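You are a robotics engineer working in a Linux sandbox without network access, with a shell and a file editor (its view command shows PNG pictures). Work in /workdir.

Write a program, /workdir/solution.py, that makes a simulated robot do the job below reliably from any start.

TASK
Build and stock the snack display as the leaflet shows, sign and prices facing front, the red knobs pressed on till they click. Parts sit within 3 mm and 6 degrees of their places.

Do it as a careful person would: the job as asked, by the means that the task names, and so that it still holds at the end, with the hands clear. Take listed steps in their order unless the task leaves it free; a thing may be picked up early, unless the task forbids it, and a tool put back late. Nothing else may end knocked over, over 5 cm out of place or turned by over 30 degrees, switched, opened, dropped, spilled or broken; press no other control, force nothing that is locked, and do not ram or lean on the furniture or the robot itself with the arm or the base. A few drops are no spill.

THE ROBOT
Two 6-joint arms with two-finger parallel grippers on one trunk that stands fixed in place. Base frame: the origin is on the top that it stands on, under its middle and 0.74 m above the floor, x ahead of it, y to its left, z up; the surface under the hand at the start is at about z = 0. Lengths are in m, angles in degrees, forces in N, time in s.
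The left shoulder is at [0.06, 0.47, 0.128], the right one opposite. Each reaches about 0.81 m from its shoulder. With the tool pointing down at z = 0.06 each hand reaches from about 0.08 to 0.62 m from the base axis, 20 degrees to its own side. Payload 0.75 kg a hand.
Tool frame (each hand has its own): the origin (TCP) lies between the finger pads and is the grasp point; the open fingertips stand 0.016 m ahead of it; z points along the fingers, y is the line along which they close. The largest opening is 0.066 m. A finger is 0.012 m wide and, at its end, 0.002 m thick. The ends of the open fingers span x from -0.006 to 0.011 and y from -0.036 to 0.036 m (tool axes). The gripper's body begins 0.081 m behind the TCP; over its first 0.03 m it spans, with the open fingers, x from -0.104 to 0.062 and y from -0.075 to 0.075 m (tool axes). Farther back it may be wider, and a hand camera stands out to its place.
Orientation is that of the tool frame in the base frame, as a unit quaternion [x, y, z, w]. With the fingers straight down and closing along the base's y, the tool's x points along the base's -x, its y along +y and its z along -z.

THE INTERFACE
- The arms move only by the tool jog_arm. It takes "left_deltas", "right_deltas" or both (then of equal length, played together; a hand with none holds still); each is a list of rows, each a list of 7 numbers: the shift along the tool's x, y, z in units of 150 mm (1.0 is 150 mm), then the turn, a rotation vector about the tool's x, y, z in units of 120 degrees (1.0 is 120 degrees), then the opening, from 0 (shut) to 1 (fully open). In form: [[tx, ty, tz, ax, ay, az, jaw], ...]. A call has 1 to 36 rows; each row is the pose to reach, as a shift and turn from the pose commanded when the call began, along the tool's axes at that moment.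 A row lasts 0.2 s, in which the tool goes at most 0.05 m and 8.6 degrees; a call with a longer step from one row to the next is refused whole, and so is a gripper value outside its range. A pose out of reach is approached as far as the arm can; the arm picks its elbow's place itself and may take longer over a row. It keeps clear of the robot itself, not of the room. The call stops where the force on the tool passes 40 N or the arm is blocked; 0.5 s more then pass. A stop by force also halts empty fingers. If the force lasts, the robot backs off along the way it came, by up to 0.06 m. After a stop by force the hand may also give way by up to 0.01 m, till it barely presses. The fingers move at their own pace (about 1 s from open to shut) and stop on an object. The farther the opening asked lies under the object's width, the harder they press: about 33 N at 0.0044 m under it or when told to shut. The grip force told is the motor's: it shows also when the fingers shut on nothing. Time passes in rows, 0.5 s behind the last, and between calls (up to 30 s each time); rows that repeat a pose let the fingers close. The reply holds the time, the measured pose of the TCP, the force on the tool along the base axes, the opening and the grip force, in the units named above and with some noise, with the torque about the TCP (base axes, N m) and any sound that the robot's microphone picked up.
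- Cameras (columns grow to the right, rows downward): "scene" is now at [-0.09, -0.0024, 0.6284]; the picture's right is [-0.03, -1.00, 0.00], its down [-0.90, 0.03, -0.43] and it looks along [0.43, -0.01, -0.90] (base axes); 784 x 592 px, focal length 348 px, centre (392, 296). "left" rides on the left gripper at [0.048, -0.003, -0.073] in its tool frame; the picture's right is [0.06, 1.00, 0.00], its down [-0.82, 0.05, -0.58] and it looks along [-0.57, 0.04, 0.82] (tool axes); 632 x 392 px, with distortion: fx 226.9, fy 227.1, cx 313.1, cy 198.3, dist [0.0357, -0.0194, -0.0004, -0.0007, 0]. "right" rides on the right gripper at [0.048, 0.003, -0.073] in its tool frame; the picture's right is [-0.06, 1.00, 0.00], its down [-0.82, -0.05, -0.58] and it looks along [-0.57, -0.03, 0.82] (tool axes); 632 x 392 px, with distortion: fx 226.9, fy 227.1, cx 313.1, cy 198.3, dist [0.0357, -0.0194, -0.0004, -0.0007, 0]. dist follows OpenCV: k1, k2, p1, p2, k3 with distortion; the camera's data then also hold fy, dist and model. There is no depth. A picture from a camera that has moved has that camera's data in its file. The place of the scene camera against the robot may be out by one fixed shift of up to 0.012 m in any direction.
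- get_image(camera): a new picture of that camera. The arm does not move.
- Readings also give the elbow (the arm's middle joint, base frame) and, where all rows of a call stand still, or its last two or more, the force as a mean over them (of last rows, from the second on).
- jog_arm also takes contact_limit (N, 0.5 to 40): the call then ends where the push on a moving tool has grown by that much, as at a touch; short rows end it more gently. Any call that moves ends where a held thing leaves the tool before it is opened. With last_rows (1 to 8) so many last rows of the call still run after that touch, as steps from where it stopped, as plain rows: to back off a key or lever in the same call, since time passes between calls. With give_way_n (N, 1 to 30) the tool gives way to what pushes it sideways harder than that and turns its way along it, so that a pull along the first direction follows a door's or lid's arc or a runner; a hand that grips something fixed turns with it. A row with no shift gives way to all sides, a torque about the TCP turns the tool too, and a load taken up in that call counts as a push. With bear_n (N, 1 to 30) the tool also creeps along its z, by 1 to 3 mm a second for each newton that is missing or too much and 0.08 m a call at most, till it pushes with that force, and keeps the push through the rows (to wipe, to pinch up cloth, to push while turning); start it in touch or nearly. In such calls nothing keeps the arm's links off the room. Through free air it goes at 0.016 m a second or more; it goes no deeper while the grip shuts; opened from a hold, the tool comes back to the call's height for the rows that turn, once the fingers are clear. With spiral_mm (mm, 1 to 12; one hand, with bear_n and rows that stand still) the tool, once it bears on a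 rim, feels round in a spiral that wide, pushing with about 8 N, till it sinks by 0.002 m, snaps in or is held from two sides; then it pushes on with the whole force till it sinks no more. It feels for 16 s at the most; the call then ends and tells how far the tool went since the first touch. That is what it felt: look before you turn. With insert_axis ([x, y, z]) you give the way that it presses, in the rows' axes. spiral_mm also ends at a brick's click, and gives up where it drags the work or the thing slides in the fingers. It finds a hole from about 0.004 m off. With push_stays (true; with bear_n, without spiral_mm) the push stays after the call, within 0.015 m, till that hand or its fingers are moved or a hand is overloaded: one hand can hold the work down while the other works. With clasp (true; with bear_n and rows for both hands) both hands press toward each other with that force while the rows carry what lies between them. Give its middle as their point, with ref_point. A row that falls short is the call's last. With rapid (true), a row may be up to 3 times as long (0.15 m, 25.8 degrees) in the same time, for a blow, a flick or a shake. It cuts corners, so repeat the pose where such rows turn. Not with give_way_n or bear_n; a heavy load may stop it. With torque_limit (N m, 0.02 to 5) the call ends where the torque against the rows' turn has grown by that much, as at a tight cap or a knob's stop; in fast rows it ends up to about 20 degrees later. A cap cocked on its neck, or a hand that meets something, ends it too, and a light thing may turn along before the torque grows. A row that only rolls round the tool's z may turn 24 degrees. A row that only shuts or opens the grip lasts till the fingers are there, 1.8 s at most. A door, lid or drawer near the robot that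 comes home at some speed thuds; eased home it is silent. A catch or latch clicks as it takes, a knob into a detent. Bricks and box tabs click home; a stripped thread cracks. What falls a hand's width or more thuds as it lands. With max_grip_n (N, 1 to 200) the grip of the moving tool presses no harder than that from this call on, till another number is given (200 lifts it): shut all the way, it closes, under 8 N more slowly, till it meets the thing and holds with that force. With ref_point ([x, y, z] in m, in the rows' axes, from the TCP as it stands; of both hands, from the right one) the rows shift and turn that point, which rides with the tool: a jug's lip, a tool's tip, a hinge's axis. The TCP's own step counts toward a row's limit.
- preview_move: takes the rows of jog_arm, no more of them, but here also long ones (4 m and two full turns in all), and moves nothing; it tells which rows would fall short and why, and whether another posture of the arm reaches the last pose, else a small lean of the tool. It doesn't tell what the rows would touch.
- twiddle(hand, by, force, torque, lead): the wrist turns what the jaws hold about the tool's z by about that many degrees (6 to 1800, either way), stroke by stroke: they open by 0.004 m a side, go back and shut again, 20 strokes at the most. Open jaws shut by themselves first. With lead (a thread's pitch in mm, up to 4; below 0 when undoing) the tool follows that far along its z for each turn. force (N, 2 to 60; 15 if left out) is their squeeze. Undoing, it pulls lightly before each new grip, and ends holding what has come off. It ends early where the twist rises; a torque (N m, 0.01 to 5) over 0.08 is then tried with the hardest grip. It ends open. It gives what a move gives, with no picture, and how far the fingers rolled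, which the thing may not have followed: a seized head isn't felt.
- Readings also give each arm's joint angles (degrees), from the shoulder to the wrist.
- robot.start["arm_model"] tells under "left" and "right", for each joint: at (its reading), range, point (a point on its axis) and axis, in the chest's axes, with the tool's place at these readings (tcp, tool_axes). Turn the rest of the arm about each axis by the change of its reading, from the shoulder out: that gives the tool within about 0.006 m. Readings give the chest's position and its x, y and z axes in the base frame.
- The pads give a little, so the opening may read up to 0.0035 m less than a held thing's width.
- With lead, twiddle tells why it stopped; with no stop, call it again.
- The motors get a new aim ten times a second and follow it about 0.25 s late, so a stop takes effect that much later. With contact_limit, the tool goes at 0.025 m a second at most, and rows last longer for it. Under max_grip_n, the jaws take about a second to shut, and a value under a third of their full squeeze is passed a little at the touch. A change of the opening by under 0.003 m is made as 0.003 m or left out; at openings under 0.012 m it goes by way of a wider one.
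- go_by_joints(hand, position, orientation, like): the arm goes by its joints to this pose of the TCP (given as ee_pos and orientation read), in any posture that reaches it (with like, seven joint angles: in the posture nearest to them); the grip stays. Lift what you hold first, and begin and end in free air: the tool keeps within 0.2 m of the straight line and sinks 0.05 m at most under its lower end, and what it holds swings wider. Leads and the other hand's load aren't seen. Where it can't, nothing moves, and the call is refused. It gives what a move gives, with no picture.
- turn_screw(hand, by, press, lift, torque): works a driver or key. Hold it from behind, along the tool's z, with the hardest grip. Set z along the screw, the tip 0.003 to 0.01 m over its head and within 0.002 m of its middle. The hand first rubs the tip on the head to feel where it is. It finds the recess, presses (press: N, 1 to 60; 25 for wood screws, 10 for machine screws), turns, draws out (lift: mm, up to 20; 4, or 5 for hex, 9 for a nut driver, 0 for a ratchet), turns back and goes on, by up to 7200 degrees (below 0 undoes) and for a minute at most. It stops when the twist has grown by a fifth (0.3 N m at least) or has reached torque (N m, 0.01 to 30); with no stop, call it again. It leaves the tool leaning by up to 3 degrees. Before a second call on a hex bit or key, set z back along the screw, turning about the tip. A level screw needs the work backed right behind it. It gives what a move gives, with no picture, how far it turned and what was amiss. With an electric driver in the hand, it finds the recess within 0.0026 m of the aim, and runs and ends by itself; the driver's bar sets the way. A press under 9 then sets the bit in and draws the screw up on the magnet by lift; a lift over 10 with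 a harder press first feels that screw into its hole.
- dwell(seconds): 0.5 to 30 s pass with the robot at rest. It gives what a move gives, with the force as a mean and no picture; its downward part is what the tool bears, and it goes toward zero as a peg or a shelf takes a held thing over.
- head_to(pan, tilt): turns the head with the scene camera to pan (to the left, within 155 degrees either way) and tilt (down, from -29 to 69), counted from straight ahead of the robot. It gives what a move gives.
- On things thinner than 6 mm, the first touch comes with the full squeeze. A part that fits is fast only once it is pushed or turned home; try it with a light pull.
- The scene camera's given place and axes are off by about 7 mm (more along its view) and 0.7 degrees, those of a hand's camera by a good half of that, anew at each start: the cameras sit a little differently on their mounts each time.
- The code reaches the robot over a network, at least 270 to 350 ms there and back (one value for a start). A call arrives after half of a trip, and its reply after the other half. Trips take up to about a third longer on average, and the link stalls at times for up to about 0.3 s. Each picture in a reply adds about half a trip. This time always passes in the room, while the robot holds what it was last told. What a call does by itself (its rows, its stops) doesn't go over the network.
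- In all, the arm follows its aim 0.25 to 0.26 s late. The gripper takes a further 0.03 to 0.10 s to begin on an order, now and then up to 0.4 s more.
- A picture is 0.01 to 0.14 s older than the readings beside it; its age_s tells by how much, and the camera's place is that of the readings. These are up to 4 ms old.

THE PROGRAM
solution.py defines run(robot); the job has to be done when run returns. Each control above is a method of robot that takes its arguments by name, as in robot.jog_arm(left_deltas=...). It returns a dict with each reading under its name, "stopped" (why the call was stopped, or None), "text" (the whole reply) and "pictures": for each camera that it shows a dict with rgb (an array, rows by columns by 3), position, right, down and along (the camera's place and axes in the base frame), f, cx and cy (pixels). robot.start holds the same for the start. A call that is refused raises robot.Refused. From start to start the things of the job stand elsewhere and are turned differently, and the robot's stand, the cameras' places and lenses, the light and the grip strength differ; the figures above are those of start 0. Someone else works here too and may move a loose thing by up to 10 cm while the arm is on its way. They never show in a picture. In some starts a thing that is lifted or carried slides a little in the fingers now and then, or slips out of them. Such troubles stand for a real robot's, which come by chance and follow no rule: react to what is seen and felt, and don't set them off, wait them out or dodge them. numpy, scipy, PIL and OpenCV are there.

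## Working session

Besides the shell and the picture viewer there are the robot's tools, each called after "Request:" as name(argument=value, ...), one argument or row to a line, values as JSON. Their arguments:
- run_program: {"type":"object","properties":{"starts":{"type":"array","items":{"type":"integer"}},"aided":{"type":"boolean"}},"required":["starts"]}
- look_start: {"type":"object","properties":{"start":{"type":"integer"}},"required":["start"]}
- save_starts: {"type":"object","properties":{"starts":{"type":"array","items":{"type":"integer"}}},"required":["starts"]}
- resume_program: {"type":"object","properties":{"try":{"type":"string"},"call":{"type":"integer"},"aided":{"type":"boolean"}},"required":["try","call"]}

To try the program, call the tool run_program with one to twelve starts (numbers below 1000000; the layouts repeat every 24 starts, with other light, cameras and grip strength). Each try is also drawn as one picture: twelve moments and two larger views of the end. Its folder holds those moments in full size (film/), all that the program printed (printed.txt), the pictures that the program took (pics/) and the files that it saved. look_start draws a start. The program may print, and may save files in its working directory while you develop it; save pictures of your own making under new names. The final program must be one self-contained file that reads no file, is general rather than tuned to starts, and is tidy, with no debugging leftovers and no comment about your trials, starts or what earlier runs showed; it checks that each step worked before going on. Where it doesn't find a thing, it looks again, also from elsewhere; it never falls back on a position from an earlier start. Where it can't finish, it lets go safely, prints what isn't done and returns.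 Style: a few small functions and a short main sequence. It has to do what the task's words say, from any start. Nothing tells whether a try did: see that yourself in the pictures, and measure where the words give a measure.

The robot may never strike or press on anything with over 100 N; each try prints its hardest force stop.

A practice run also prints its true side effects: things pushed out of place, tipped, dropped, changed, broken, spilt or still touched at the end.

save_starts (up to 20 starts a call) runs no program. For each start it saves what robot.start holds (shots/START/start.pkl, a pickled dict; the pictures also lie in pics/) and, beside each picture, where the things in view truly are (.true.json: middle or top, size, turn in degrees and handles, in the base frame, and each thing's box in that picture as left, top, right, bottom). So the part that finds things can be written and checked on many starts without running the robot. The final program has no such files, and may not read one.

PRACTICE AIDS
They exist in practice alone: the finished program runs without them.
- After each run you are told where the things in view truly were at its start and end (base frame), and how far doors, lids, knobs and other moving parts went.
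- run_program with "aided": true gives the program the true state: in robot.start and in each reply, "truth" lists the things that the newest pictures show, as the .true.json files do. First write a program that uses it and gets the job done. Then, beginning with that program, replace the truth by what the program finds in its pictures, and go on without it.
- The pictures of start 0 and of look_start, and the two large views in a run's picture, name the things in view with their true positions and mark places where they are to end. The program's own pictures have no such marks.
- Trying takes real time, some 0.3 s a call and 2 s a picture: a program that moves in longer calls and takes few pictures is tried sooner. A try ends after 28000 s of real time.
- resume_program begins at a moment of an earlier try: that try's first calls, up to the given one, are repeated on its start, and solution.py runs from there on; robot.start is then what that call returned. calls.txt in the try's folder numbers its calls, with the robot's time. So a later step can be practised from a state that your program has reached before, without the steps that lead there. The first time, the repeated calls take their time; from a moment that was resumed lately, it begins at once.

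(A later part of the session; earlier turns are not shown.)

View /workdir/runs/037_start120/film.png

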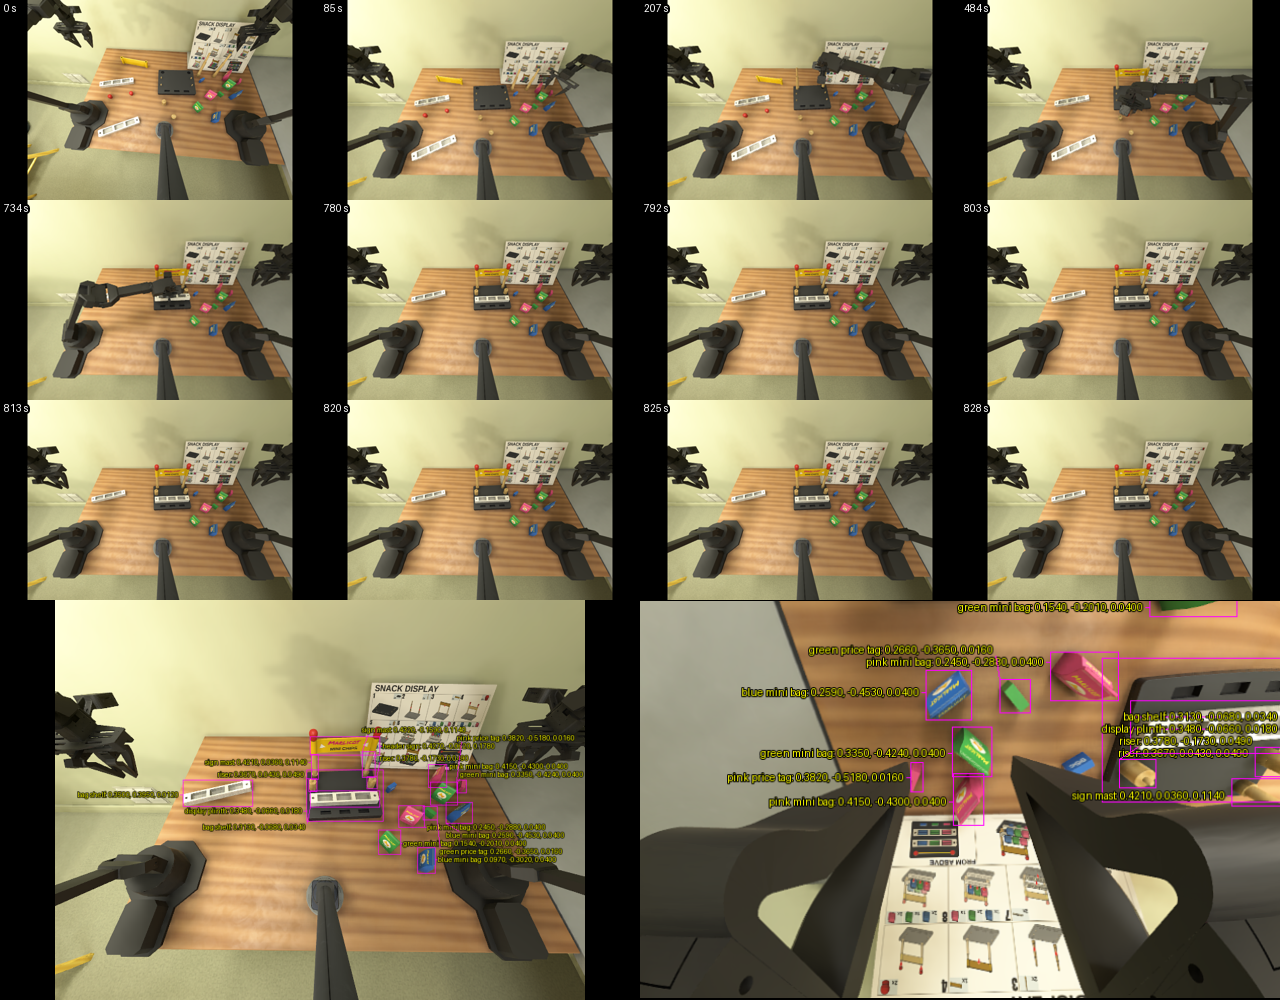

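```bash
cd /workdir; cat src/h_job.py; ls; ls runs 2>/dev/null | tail -20
```

```text
# ---------------------------------------------------------------- the job

class Seat:
    """Where a part goes in. Its mouth lies amid one or two points (mm) of the parts that bear it; it sinks by depth from there."""

    def __init__(self, name, kind, bearers, depth, colour=None):
        self.name, self.kind, self.bearers, self.depth, self.colour = name, kind, bearers, depth * MM, colour
        self.part = None

    def points(self):
        return np.array([carry(seat.part.pose(), np.array([point]) * MM)[0] for seat, point in self.bearers])

    def mouth(self, world):
        points, T = self.points(), world.plinth.pose()
        along = T[:3, :3].T @ (points[-1] - points[0])
        T[:3, 3] = points.mean(0)
        return T @ spin(Z, np.arctan2(along[Y], along[X] + 1e-9))

    def ready(self):
        return not self.part and all(seat.part for seat, _ in self.bearers)

    def takes(self, part):
        return part.kind == self.kind and self.colour in (None, part.colour) and not part.seated

    def home(self, world):
        return self.mouth(world) @ shift(z=-self.depth)

    def fill(self, world, part):
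        part.reset(world.plinth, inv(world.plinth.pose()) @ self.home(world), doubt(0.4, 0.4, 0.3, 0.5))
        part.seated, part.missed, self.part = True, 0, part

    def vacate(self):
        self.part.attach(None)
        self.part.seated, self.part = False, None


def leaflet_steps(world):
    """The seats, in the order of the leaflet."""
    plinth, hands = Seat('plinth', 'plinth', [], 0), {'left': -1, 'right': 1}
    plinth.part = world.plinth
    masts = [Seat(f'{name} mast', 'mast', [(plinth, (s * MAST_X, MAST_Y, PLATE))], SOCKET) for name, s in hands.items()]
    header = Seat('header', 'header', [(mast, (0, 0, 208)) for mast in masts], 67)
    knobs = [Seat(f'{name} knob', 'knob', [(mast, (0, 0, 208))], 10) for name, mast in zip(hands, masts)]
    risers = [Seat(f'{name} riser', 'riser', [(plinth, (s * PEG_X, REAR_ROW, 36))], 14) for name, s in hands.items()]
    shelves = {'lower': Seat('lower shelf', 'shelf', [(plinth, (s * PEG_X, FRONT_ROW, 36)) for s in (-1, 1)], 14),
               'upper': Seat('upper shelf', 'shelf', [(riser, (0, 0, 54)) for riser in risers], 14)}
    bags = [Seat(f'{row} {colour} bag', 'bag', [(shelves[row], (COLUMNS[colour] + s * 26, 0, 24)) for s in (-1, 1)], 16, colour)
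            for row in ('upper', 'lower') for colour in ('green', 'pink', 'blue')]
    tags = [Seat(f'{colour} tag', 'tag', [(plinth, (x, TAG_ROW, PLATE))], 12, colour) for colour, x in COLUMNS.items()]
    return masts + [header] + knobs + risers + list(shelves.values()) + bags + tags


DOWN, AWKWARD, CLEAR, OFTEN = -np.eye(3)[Z], 8, 0.5, 3
LOOKOUTS = np.array([(x, y, 0.02) for x in (0.1, 0.3, 0.52) for y in (-0.38, -0.13, 0.13, 0.38)])


def plan_seating(world, part, seat):
    """A fallen header cannot be stood up on the table; if need be it goes on the masts back to front, to be gripped anew there."""
    try:
        return plan_move(world, part, seat.home(world), seat.depth + 8 * MM)
    except Trouble:
        if part.kind != 'header' or not fallen(part):
            raise
    move = plan_move(world, part, seat.home(world) @ spin(Z, np.pi), seat.depth + 8 * MM)
    if move.spot is None:
        move.put_turn = spin(Z, np.pi) @ move.put_turn
    return move


def choose(world, seat):
    """The part for a seat, and its next move."""
    moves, trouble = [], Trouble(f'no {seat.kind} is to be seen')
    for part in filter(seat.takes, world.known()):
        try:
            moves.append((part, plan_seating(world, part, seat)))
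        except Trouble as error:
            trouble = error
    if not moves:
        raise trouble
    return min(moves, key=lambda entry: entry[1].cost)


def clear_spot(world, seat):
    """Returns a loose part that stands where the one for a seat would change hands, with a move that gets it out of the way."""
    bare, same_seat = copy.deepcopy((world, seat))
    for part in bare.loose():
        part.known = part is bare.plinth or same_seat.takes(part)
    move = choose(bare, same_seat)[1]
    if move.spot is None or move.cost > FAR_FETCHED:
        return None
    return move_away(world, neighbours(world, move.spot[:3, 3], list(filter(seat.takes, world.parts))), move.spot[:3, 3])


def next_move(world, seat):
    """Where the parts for a seat are hemmed in, or have no spot to change hands at, another has to be moved first."""
    clearings = [make_room(world, part) for part in filter(seat.takes, world.known())]
    if clearings and all(clearings):
        return clearings[0]
    part, move = choose(world, seat)
    return (move.cost > FAR_FETCHED and clear_spot(world, seat)) or (part, move)


def foresee(world, seats):
    """Builds in thought. Returns a part that the display would be in the way of by its turn, with a move that prevents it."""
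    future, seats = copy.deepcopy((world, seats))
    for seat in seats:
        waiting = list(filter(seat.takes, future.known()))
        if not (waiting and seat.ready()):
            continue
        part, cost = waiting[0], np.inf
        with contextlib.suppress(Trouble):
            part, move = choose(future, seat)
            cost = move.cost
        if cost > AWKWARD:
            with contextlib.suppress(Trouble):
                real = world.parts[future.parts.index(part)]
                early = plan_move(world, real, seat.home(future), seat.depth + 8 * MM, Room.of(future, [part]))
                if early.cost < min(cost - 2, FAR_FETCHED):
                    return real, early
        part.local, part.seated, seat.part = seat.home(future), True, part
    return None


def sits(part, home):
    """A seat holds a part from all sides, so what tells most is whether it has gone down."""
    off, tilt = carry(inv(home), part.middle()[None])[0] - part.shape.middle, step_of(inv(home) @ part.pose())[3:]
    return -15 * MM < off[Z] < 4 * MM and norm(off[:2]) < 5 * MM and norm(tilt[:2 + bool(part.shape.turns)]) < 8 * DEG


class Insertion:
    """Rolls a held part into its seat; where it stands on the rim, lifts it and tries again a little aside, or from another side."""

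    def __init__(self, job, arm, seat, turn):
        self.job, self.world, self.arm, self.part, self.seat, self.turn = job, job.world, arm, arm.load, seat, turn
        self.supports = list(dict.fromkeys([self.world.plinth] + [bearer.part for bearer, _ in seat.bearers]))
        self.aside, self.give = np.eye(4), 2 * MM * (self.part.kind == 'bag')
        self.way = self.entries()[0]

    def entries(self):
        """The ways in for the part as it lies in the fingers now."""
        arm, T = self.arm, self.place(shift(z=-self.seat.depth))
        palm, pads = arm_gaps(Room.of(self.world, [self.part]), arm.side, inverse(arm.side, T), arm.grip.width)
        swung = np.any(abs(step_of(arm.grip.pose @ self.part.local)[3:]) > np.array([20, 20, 9]) * DEG)
        if swung or palm < -MM or pads < -3 * MM or excess(readings(self.world, arm.side, T)) > DEG:
            raise Trouble(f'the {self.part} has shifted in the fingers')
        return best_entries(self.world, arm.side, self.part, arm.grip.width, self.place)

    def place(self, T):
        """The pose of the hand that holds the part at T over the mouth."""
        return self.seat.mouth(self.world) @ self.aside @ T @ self.turn @ inv(self.part.local)

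    def where(self):
        return step_of(inv(self.seat.mouth(self.world) @ self.aside) @ self.part.pose() @ inv(self.turn))

    def slant(self):
        """How much higher than its middle one end of a long part is."""
        return abs(self.where()[4]) * norm(np.ptp(self.seat.points(), axis=0)) / 2

    def height(self):
        """How far the highest point of the part's foot is over the mouth."""
        off, (half_x, half_y) = self.where(), TIPS[self.part.kind][:2]
        return off[Z] + abs(off[3]) * half_y * MM + max(abs(off[4]) * half_x * MM, self.slant())

    def look(self):
        verdicts = self.job.look(self.arm, self.part, *self.supports)
        if {verdicts.get(support) for support in self.supports} - {None} == {False} and self.where()[Z] > 0:
            before = self.seat.points()
            self.job.glance()
            if norm(self.seat.points() - before).max() > 8 * MM:
                raise Trouble(f'the place for the {self.part} is not where it was')

    def come_over(self):
        """Stops nearby, where the load and the fingers hide least of the seat."""
        arm, world, T = self.arm, self.world, self.place(shift(z=10 * MM) @ self.way[0])
        route, best = Route(world, arm.side, arm.grip.width, self.part), (-1, T)
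        for offset in [np.zeros(3)] + [np.r_[at, z] * MM for z in (5, 35) for radius in (22, 45) for at in disc(radius, corners=8)]:
            poses = shift(*np.outer([1, 0.6, 0.3], offset).T) @ T
            reached = within_limits(readings(world, arm.side, poses)).all()
            if reached and np.all(route.gaps(inverse(arm.side, poses)).T > [15 * MM, 10 * MM, 6 * MM]):
                sight = np.sqrt(world.sight(arm.side, poses[0], self.supports, self.seat.points())).sum() / (1 + 4 * norm(offset))
                best = max(best, (sight, poses[0]), key=lambda option: option[0])
        arm.travel(best[1])
        self.look()

    def line_up(self, extra=0.0):
        """Comes down to the mouth the way the entry goes on, which takes up the joints' slack."""
        arm, lift = self.arm, shift(z=max(0, 6 * MM + extra - self.where()[Z])) @ self.arm.tool.pose()
        first, second = (self.place(shift(z=extra) @ T) for T in self.way[:2])
        arm.must_follow(arm.line(lift, 5 * MM) + arm.line(first, start=lift) + [arm.tool.reading_for(second)], 0.6, ease=False)
        if not extra:
            self.look()
        return norm(self.where()[:3] - self.way[1, :3, 3]) < 2.2 * MM

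    def roll_in(self):
        """Tells whether the part has dipped into the mouth; a soft bag seems to do so a little even on the rim."""
        for k, station in enumerate(self.way[2:], 2):
            if self.arm.step(self.place(station), free=k == 2) or self.where()[Z] > max(station[Z, 3] + 5 * MM, -1.5 * MM):
                break
        self.look()
        return self.height() < -3.5 * MM - self.give and norm(self.where()[:2]) < 5 * MM and self.slant() < 1.5 * MM

    def sink(self):
        """Goes down in stages for as long as the part is seen to follow; the last bit it falls by itself."""
        self.aside, depth = np.eye(4), self.seat.depth
        for stage in range(5):
            before = self.height()
            goal = max(before - (12 + 30 * stage) * MM, -depth - MM)
            self.arm.follow(self.arm.line(self.place(shift(z=goal))), 0.7, ease=False, free=False, contact_limit=25)
            self.look()
            stuck = norm(self.where()[3:5]) > 8 * DEG or self.slant() > 4 * MM or (stage and self.height() > before - 1.5 * MM)
            if stuck or self.height() < 4.5 * MM - depth:
                break
        even = self.slant() < max(4 * MM, -self.height() / 6)
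        return even and self.height() < -min(depth / 2, 12 * MM) - self.give and norm(self.where()[:2]) < 5 * MM

    def level(self):
        """A part that is in with one end only is wedged there, and would take its bearer along if it were lifted so."""
        if self.slant() > 1.5 * MM:
            self.arm.follow(self.arm.line(self.place(shift(z=self.height()))), 0.5, free=False)

    def check_masts(self):
        """A failed try may have drawn a mast along, or rocked the sign over. The part then rises upright, so that nothing hangs in it."""
        misses = {mast: mast.missed for mast in self.supports[1:]}
        picture = self.job.glance()
        gone = [mast for mast, count in misses.items() if mast.missed > min(count, 1)]
        if self.job.leans(picture) if self.part.kind == 'knob' else gone:
            for mast in gone:
                mast.missed = OFTEN
            self.arm.must_follow(self.arm.line(self.place(shift(z=20 * MM))), 0.5)
            raise Trouble(f'the masts do not stand ready for the {self.part}')

    def click(self):
        """Presses harder and harder till the click is heard, and eases off."""
        for force in (14, 20, 26):
            if not self.arm.clicked:
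                self.arm.press(force)
        self.arm.press(1, 20)
        if not self.arm.clicked:
            self.look()
        return self.arm.clicked or (self.where()[Z] < -9 * MM and norm(self.where()[:2]) < 3 * MM)

    def run(self):
        self.come_over()
        for attempt in range(8):
            ways = self.entries()
            self.way = ways[attempt // 2 % len(ways)]
            self.line_up(8 * MM)
            self.aside = shift(*RANDOM.normal(0, 0.25 * MM * min(attempt, 5), 3) * [1, 1, 0.6])
            any(self.line_up() for _ in range(3))
            if attempt and self.part.kind in ('header', 'knob'):
                self.check_masts()
            hooked = self.roll_in()
            if (hooked or self.arm.clicked) and self.click() if self.part.kind == 'knob' else hooked and self.sink():
                return
            self.level()
        raise Trouble(f'the {self.part} does not go in')


class Job:
    def __init__(self, robot):
        self.robot, start = robot, robot.start
        self.world = World({side: joints_in(start, side) for side in SIDES}, start['pictures'])
        self.arms = {side: Arm(robot, self.world, side) for side in SIDES}
        self.seats, self.upset = leaflet_steps(self.world), False
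        self.sign = next(seat for seat in self.seats if seat.kind == 'header')
        for side in SIDES:
            self.world.align_camera(self.world.picture(side, start['pictures'][side]))

    def snap(self, camera):
        return self.world.picture(camera, self.robot.get_image(camera=camera)['pictures'][camera])

    def look(self, arm, *subjects):
        """Takes a picture from a hand, and tells which of the subjects are where they are thought to be."""
        for part in subjects:
            if part is arm.load:
                part.loosen(SLIP / 64, arm.tool.pose())
            else:
                part.loosen(doubt(0.3, 0.15, 0.15, 0.2) if part.parent else doubt(0.3, 0, 0, 0.2), shift(*part.middle()))
        return self.world.track(self.snap(arm.side), subjects)

    def check(self, arm, part):
        if self.look(arm, part).get(part) is False:
            part.doubted = True
            raise Trouble(f'the {part} is not where it was')

    def glance(self):
        """Checks the loose parts with the scene camera, and finds those that have moved."""
        world, picture = self.world, self.snap('scene')
        for part in world.loose():
            part.loosen(doubt(0.5, 0, 0, 0.3), shift(*part.middle()))
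        verdicts = world.track(picture, world.loose())
        for part in world.parts:
            if not part.parent and not verdicts.get(part) and (part in verdicts or not part.known):
                detect(world, picture, part)
            if part is world.plinth and not world.leaflet:
                world.leaflet, world.wall = find_leaflet(world, picture), find_wall(picture)
        return picture

    def survey(self):
        for arm in self.arms.values():
            arm.park()
        self.glance()

    def views(self, target, count, sides=()):
        """Takes a hand to views of a point, one after the other; the nearer hand goes first."""
        for side in sorted(SIDES, key=lambda side: norm(shoulder(side) - target)):
            for T in viewpoints(self.world, side, target, count, sides):
                arm = self.use(side)
                arm.travel(T)
                yield arm

    def spy(self, part, target, count):
        """Looks for a part from some views of a point, and tells whether the last of them shows it clearly and from near."""
        clear = False
        for arm in itertools.islice(self.views(target, count), count):
            picture = self.snap(arm.side)
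            mark = self.world.track(picture, [part]).get(part) or 0
            mark = detect(self.world, picture, part, max(0.45, mark + 0.03)) or mark
            clear = mark > CLEAR and norm(part.middle() - arm.tool.pose()[:3, 3]) < 0.26 + self.world.floor()
        return clear

    def search(self, part):
        """Looks from a hand where a part was seen last, and then all over the table; a fallen part is looked at from more sides."""
        last = part.middle() * [1, 1, 0.2]
        for target in [last, last] + sorted(LOOKOUTS, key=lambda lookout: norm(lookout - last)):
            if self.spy(part, target, 1) and (not fallen(part) or self.spy(part, part.middle(), 3)):
                part.doubted, part.searches = False, 0
                return
        part.known, part.doubted, part.searches = False, True, part.searches + 1
        raise Trouble(f'the {part} is not to be found')

    def read_print(self, part):
        """Either face tells which is the front; only the front tells which way is up."""
        views = self.views(part.middle(), 2, [part.pose()[:3, Y], -part.pose()[:3, Y]])
        while part.print_votes < 1 and (arm := next(views, None)):
            self.check(arm, part)
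        if part.print_votes < 0.3:
            part.doubted = True
            raise Trouble(f'the print on the {part} is not to be seen')
        views = self.views(part.middle(), 1, [-part.pose()[:3, Y]])
        while part.maybe_inverted and part.pose()[Z, Y] < 0.5 and (arm := next(views, None)):
            self.check(arm, part)

    def begin(self):
        """Finds all parts, and looks at the plinth from several sides, which tells how the arms' readings are off."""
        for arm in self.arms.values():
            arm.rise()
        self.robot.head_to(pan=0, tilt=58)
        self.survey()
        if not self.world.plinth.known:
            raise Trouble('the plinth is not to be seen')
        for arm in self.views(self.world.plinth.middle(), 3):
            self.check(arm, self.world.plinth)
        self.find_all()

    def find_all(self):
        """Searches for the parts that are in doubt or unseen, the tallest first."""
        for part in sorted(self.world.parts, key=lambda part: -part.shape.middle[Z]):
            if not part.parent and (part.doubted or not part.known) and part.searches < 2:
                with contextlib.suppress(Trouble):
                    self.search(part)

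    def use(self, side):
        """Gets the other arm out of the way of this one."""
        self.arms['left' if side == 'right' else 'right'].park()
        return self.arms[side]

    def grasp(self, arm, part, move):
        def hand(back=0.0):
            return part.pose() @ move.pick_turn @ move.grip.pose @ shift(z=-back)

        before = part.pose()
        part.tried[arm.side, move.grip] += 1
        arm.spread(opening_for(move.grip.width, PICK_PLAY))
        arm.travel(hand(move.grip.back))
        self.check(arm, part)
        if norm(step_of(inv(before) @ part.pose())[3:]) > 25 * DEG and part.shape.turns:
            raise Trouble(f'the {part} is turned another way')
        if norm(arm.tool.pose()[:3, 3] - hand(move.grip.back)[:3, 3]) > 25 * MM:
            arm.must_follow(arm.line(hand(move.grip.back)))
            self.check(arm, part)
        arm.approach(hand(), hand()[:3, Z] * move.grip.back, 1.8 * MM)
        arm.take(part, move)

    def pick(self, arm, part, move):
        self.grasp(arm, part, move)
        arm.must_follow(arm.line(shift(z=LIFT * (2.2 if part.pose()[Z, 3] > 0.14 else 1)) @ arm.tool.pose()))
        self.look(arm, part)

    def set_down(self, arm, move):
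        """Leaves the load at a spot on the table."""
        def over(height):
            return shift(z=height) @ move.spot @ move.put_turn @ inv(part.local)

        part = arm.load
        arm.travel(over(LIFT))
        self.look(arm, part)
        arm.approach(over(3 * MM), DOWN * 15 * MM, 4 * MM, ease=False)
        arm.step(over(-2 * MM), free=False)
        arm.release(PICK_PLAY)
        part.turn(inv(move.put_turn))
        part.loosen(doubt(1.5, 1.5, 3, 2))
        T = shift(z=-carry(move.spot, part.shape.corners)[:, Z].min()) @ move.spot
        A = adjoint(inv(T) @ shift(*part.middle()))
        part.pin(None, T, A @ doubt(50, 0.2, 0.15, 50) @ A.T)
        arm.back_off()
        self.check(arm, part)

    def shift_part(self, part, move):
        arm = self.use(move.side)
        self.pick(arm, part, move)
        self.set_down(arm, move)
        part.tried[arm.side, move.grip] -= 1

    def insert(self, arm, seat, turn):
        """Brings the load into its seat; one that leaves the fingers right there may have fallen in."""
        part = arm.load
        try:
            Insertion(self, arm, seat, turn).run()
        except Trouble:
            if arm.load or norm(part.pose()[:3, 3] - seat.home(self.world)[:3, 3]) > seat.depth + 15 * MM:
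                raise
            part.known, part.doubted = True, False
        self.leave(arm, part, seat)

    def leave(self, arm, part, seat):
        """Lets go of a part in its seat, and checks that it sits there; a knob's click is proof of that."""
        pressed, level = part.kind == 'knob', (seat.home(self.world) @ arm.grip.pose)[Z, 3]
        arm.release(widest_play(self.world, arm.side, part, arm.grip), 8 * MM * pressed)
        seat.fill(self.world, part)
        part.missed = OFTEN
        arm.back_off(max(0, level + 10 * MM - arm.tool.pose()[Z, 3]) * pressed)
        if not (arm.clicked and pressed):
            self.verify(seat, arm)

    def verify(self, seat, *arms):
        """Looks at a seat, from up to three sides, till its part is plain to see; one that does not sit there counts as loose again."""
        world, part, amiss = self.world, seat.part, False
        for leeway, arm in zip((1, 4, 7), itertools.chain(arms, self.views(part.middle(), 3))):
            part.loosen(doubt(leeway, 6, 1.5 if part.kind == 'mast' else 2 * leeway, 1 + leeway))
            part.missed = 1
            verdict = self.look(arm, part, world.plinth).get(part)
            if verdict is not None and not (verdict and sits(part, seat.home(world))):
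                amiss = True
            elif not part.missed:
                break
        if amiss and (part.missed or not sits(part, seat.home(world))):
            seat.vacate()
            part.doubted = True
            raise Trouble(f'the {part} does not sit in its place')
        seat.fill(world, part)

    def recheck(self, misses):
        """Goes to see a seated part that pictures have missed so often; one that bears another, or is locked, must be there."""
        bearers = [bearer for seat in self.seats if seat.part for bearer, _ in seat.bearers]
        for seat in self.seats:
            if seat.part and seat.part.missed >= misses and seat not in bearers and seat.kind not in ('header', 'knob'):
                self.verify(seat)

    def leans(self, picture):
        """Whether the masts have rocked over in their sockets with the header on them; they do not come back by themselves."""
        world, header = self.world, self.sign.part
        sockets = world.plinth.pose() @ shift(y=MAST_Y * MM, z=(PLATE - SOCKET) * MM)
        header.loosen(np.diag(np.square(np.r_[0, 0, 0, 4, 2, 2] * DEG)), sockets)
        if world.confirm(picture, header) and not sits(header, self.sign.home(world)):
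            return True
        self.sign.fill(world, header)
        return False

    def review(self):
        """Glances over the table; a sign that leans is taken by the header and drawn upright."""
        world, header = self.world, self.sign.part
        for _ in range(4):
            picture = self.glance()
            if not (header and self.leans(picture)):
                return
            take = cheapest(ways_to_take(world, Room.of(world, [header]), header))
            arm = self.use(take.side)
            self.grasp(arm, header, Move(take.cost, take, take))
            with contextlib.suppress(Trouble):
                arm.follow(arm.line(self.sign.home(world) @ inv(header.local), 5 * MM), 0.5, contact_limit=25)
            arm.release(PICK_PLAY)
            self.sign.fill(world, header)
            arm.back_off()
            arm.park()
        raise Trouble('the sign stays leaning')

    def prepare(self):
        """Moves those parts beforehand that the display would be in the way of."""
        for part in self.world.loose():
            if part.kind in PRINTS:
                self.read_print(part)
        for _ in range(8):
            if not (early := foresee(self.world, self.seats)):
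                return
            self.shift_part(*early)
            self.glance()

    def claim(self, seat):
        """Reads the print of the parts that suit a seat, and takes note if one of them sits there already."""
        for part in filter(seat.takes, self.world.known()):
            if seat.kind in PRINTS:
                self.read_print(part)
            if seat.kind != 'knob' and not (seat.part or part.doubted) and sits(part, seat.home(self.world)):
                seat.fill(self.world, part)
                self.verify(seat)

    def deliver(self, seat, part, move):
        """Makes one move for a seat; a header that lay flat has its print read anew on the masts."""
        if move.spot is not None:
            self.shift_part(part, move)
            return
        arm, unsure = self.use(move.side), part.kind == 'header' and fallen(part)
        self.pick(arm, part, move)
        self.insert(arm, seat, move.put_turn)
        if unsure:
            seat.vacate()
            part.print_votes, part.maybe_inverted = 0.0, True

    def install(self, seat):
        """Brings a part to a seat, setting it down to grip it anew as often as that takes."""
        if not any(map(seat.takes, self.world.known())):
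            self.search(next(filter(seat.takes, self.world.parts)))
        for _ in range(8):
            self.claim(seat)
            if not seat.part:
                self.deliver(seat, *next_move(self.world, seat))
            if seat.part:
                return
        raise Trouble(f'the {seat.kind} does not get nearer to its place')

    def empty_seats(self):
        return [seat for seat in self.seats if not seat.part]

    def advance(self):
        """Checks what stands, and fills the first empty seat; after the last, checks everything once more."""
        self.review()
        self.recheck(OFTEN)
        for seat in self.empty_seats()[:1]:
            self.install(seat)
        if not self.empty_seats():
            self.survey()
            self.recheck(1)

    def recover(self):
        """Empties the hands, and finds out anew where everything is."""
        for arm in self.arms.values():
            arm.settle()
        self.glance()
        self.survey()
        for arm in self.arms.values():
            if arm.load:
                self.set_down(arm, plan_riddance(self.world, arm.load, arm.present_use()))
        self.find_all()

    def persist(self, step, *arguments, tries=4):
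        """Tries a step till it works, and tells whether it did."""
        for _ in range(tries):
            try:
                if self.upset:
                    self.recover()
                    self.upset = False
                step(*arguments)
                return True
            except (Trouble, self.robot.Refused, ValueError, ArithmeticError) as trouble:
                print(f'Trouble: {trouble}')
                self.upset = True
        return False

    def build(self):
        for _ in range(2 * len(self.seats)):
            if self.world.rearranged:
                self.persist(self.prepare)
                self.world.rearranged = False
            if not (self.persist(self.advance, tries=10) and self.empty_seats()):
                return

    def finish(self):
        """Leaves the hands empty and clear, and tells what is not done."""
        if not self.persist(self.survey):
            for arm in self.arms.values():
                with contextlib.suppress(Trouble, self.robot.Refused):
                    arm.let_down()
        upright = self.persist(self.review)
        missing = [seat.name for seat in self.seats if not seat.part or (seat is self.sign and not upright)]
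        print('Not in place: ' + ', '.join(missing) if missing else 'The display is built and stocked.')


def run(robot):
    job = Job(robot)
    if job.persist(job.begin):
        job.build()
    job.finish()
build.sh
dev
exp
leaf.py
pics
runs
shots
solution.py
src
src_019
src_020
src_022
src_027
src_028
src_030
src_032
src_033
src_036
src_037
start0
v
036_start111
036_start112
036_start113
036_start114
036_start115
036_start116
036_start117
036_start118
036_start119
037_start120
037_start121
037_start122
037_start123
037_start124
037_start125
037_start126
037_start128
037_start129
037_start130
037_start131
```

```bash
cd /workdir; cat exp/st.py; cat exp/lean96.py; cat exp/pics.py; wc -l src/*
```

```text
exec(open('/workdir/exp/lib.py').read())
exec(open('/workdir/dev/log.py').read().split('class Counted')[0])
def state(d,n): return Unpick(gzip.open((d if d.startswith('/') else '/workdir/runs/'+d)+'/state%04d.pkl'%n,'rb')).load()
def six(T): x = step_of(T); return np.r_[x[:3] / MM, x[3:] / DEG].round(1)
def why(w,part,place,rise=LIFT,play=PICK_PLAY,n=6):
    room=Room.of(w,[part]); out=[]
    for side in SIDES:
        for g in GRIPS[part.kind]:
            T=place@ALIKE[part.kind]@g.pose
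            S=np.stack([T,T@shift(z=-g.back),shift(z=rise)@T],1); q=readings(w,side,S)
            over=np.nan_to_num(np.maximum(JOINT_LOW-q,q-JOINT_HIGH-AT_A_PINCH),nan=9).max(1)/DEG
            for k in range(len(T)):
                if over[k].max()<25:
                    a,b=arm_gaps(room,side,inverse(side,S[k]),opening_for(g.width,play)); G=g.pose
                    out.append((max(over[k].max(),3-a.min()/MM,-b.min()/MM*2),side,round(g.width/MM),(G[[0,2],3]/MM).round(),round(np.arctan2(G[2,0],-G[2,2])/DEG),'over',over[k].round(),'palm',(a/MM).round(),'tips',(b/MM).round(1)))
    for o in sorted(out,key=lambda o:o[0])[:n]: print(*o[1:])
def shot(d,n):
    d=d if d.startswith('/') else '/workdir/runs/'+d
    w,data,cam,subj=Unpick(gzip.open(d+'/w%04d.pkl'%n,'rb')).load(); k=sorted(glob.glob(d+'/w*.pkl')).index(d+'/w%04d.pkl'%n)
    F=[f for f in sorted(glob.glob(d+"/pics/*.png"),key=lambda f:int(f.split("/")[-1].split("_")[0])) if "/000_" not in f]
    return w,Picture(dict(data,rgb=cv2.imread(F[k])[:,:,::-1].copy()),cam),subj
def gripname(m):
    G = m.grip.pose; p = (G @ shift(x=2 * MM))[:3, 3] / MM
    return '%s w%d@%d,%d lean%d cost%.1f%s' % (m.side, m.grip.width / MM + .5, round(p[0]), round(p[2]), round(np.arctan2(G[2, 0], -G[2, 2]) / DEG), m.cost, '' if getattr(m,'spot',None) is None else ' to %s up %s' % (m.spot[:3, 3].round(3), m.spot[2,:3].round(1)))
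exec(open("/workdir/exp/st.py").read()); DEV={}
R='/workdir/runs/033_start96/pics/'
class Fake:
    def __init__(s): s.start=dict(pickle.load(open('/workdir/shots/0/start.pkl','rb')),pictures={c:loadpic(R+'000_%s.png'%c) for c in ('scene','left','right')}); s.n=8
    def get_image(s,camera): return dict(pictures={camera:loadpic(R+'%03d_%s.png'%(s.n,camera))})
def base():
    r=Fake(); j=Job(r); w=j.world
    for s,t in w.tools.items(): t.move_to(inverse(s,shift(0.25,0.45*SIDES[s],0.28)@spin(Y,np.pi)))
    j.glance()
    for n,c in ((11,'right'),(14,'right'),(18,'right'),(24,'left'),(27,'left')):
        r.n=n; j.look(j.arms[c],w.plinth)
    for s,t in w.tools.items(): t.move_to(inverse(s,shift(0.25,0.45*SIDES[s],0.28)@spin(Y,np.pi)))
    for seat in j.seats[:4]: seat.fill(w,next(filter(seat.takes,w.parts))); seat.part.known=True
    r.n=346; w.track(j.snap('scene')); w.track(j.snap('scene'))
    return r,j
if __name__=='__main__':
    r,j=base(); print(j.world.plinth.middle(), six(j.world.plinth.pose()))
    DEV={}
    for extra in (None,(2,2),(3,1.5)):
      for n in (159,192,238,240,249,276,278,286,298,311,346):
        r.n=n; k=copy.deepcopy(j); k.robot=r; w=k.world; p=k.snap('scene'); h=k.sign.part
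        e=extra or (0,0)
        h.loosen(np.diag(np.square([0,0,0,4*DEG,e[1]*DEG,e[0]*DEG])), w.plinth.pose() @ shift(y=MAST_Y * MM, z=(PLATE - SOCKET) * MM))
        f=w.fit(p,h); v=w.confirm(p,h)
        print(extra,n,'e%.2f p%.2f s%.0f n%d'%(f.edges,f.paint,f.surprise,f.count),v,six(inv(k.sign.home(w))@h.pose()),sits(h,k.sign.home(w)))
import sys,glob,cv2,numpy as np
run=sys.argv[1]; ims=[]
for n in sys.argv[2:]:
    f=glob.glob('/workdir/runs/%s/pics/%03d_*.png'%(run,int(n)))[0]
    im=cv2.imread(f); im=cv2.resize(im,(632,392)) if im.shape[1]!=632 else im
    cv2.putText(im,f.split('/')[-1],(5,18),0,.6,(0,255,255),2); ims.append(im)
while len(ims)%3: ims.append(ims[0]*0)
cv2.imwrite('/workdir/v/a.jpg',np.vstack([np.hstack(ims[i:i+3]) for i in range(0,len(ims),3)]),[1,88])
   142 src/a_geometry.py
   124 src/b_parts.py
   166 src/c_belief.py
   244 src/d_vision.py
   410 src/e_world.py
   461 src/f_plan.py
   193 src/g_arm.py
   595 src/h_job.py
  2335 total
```

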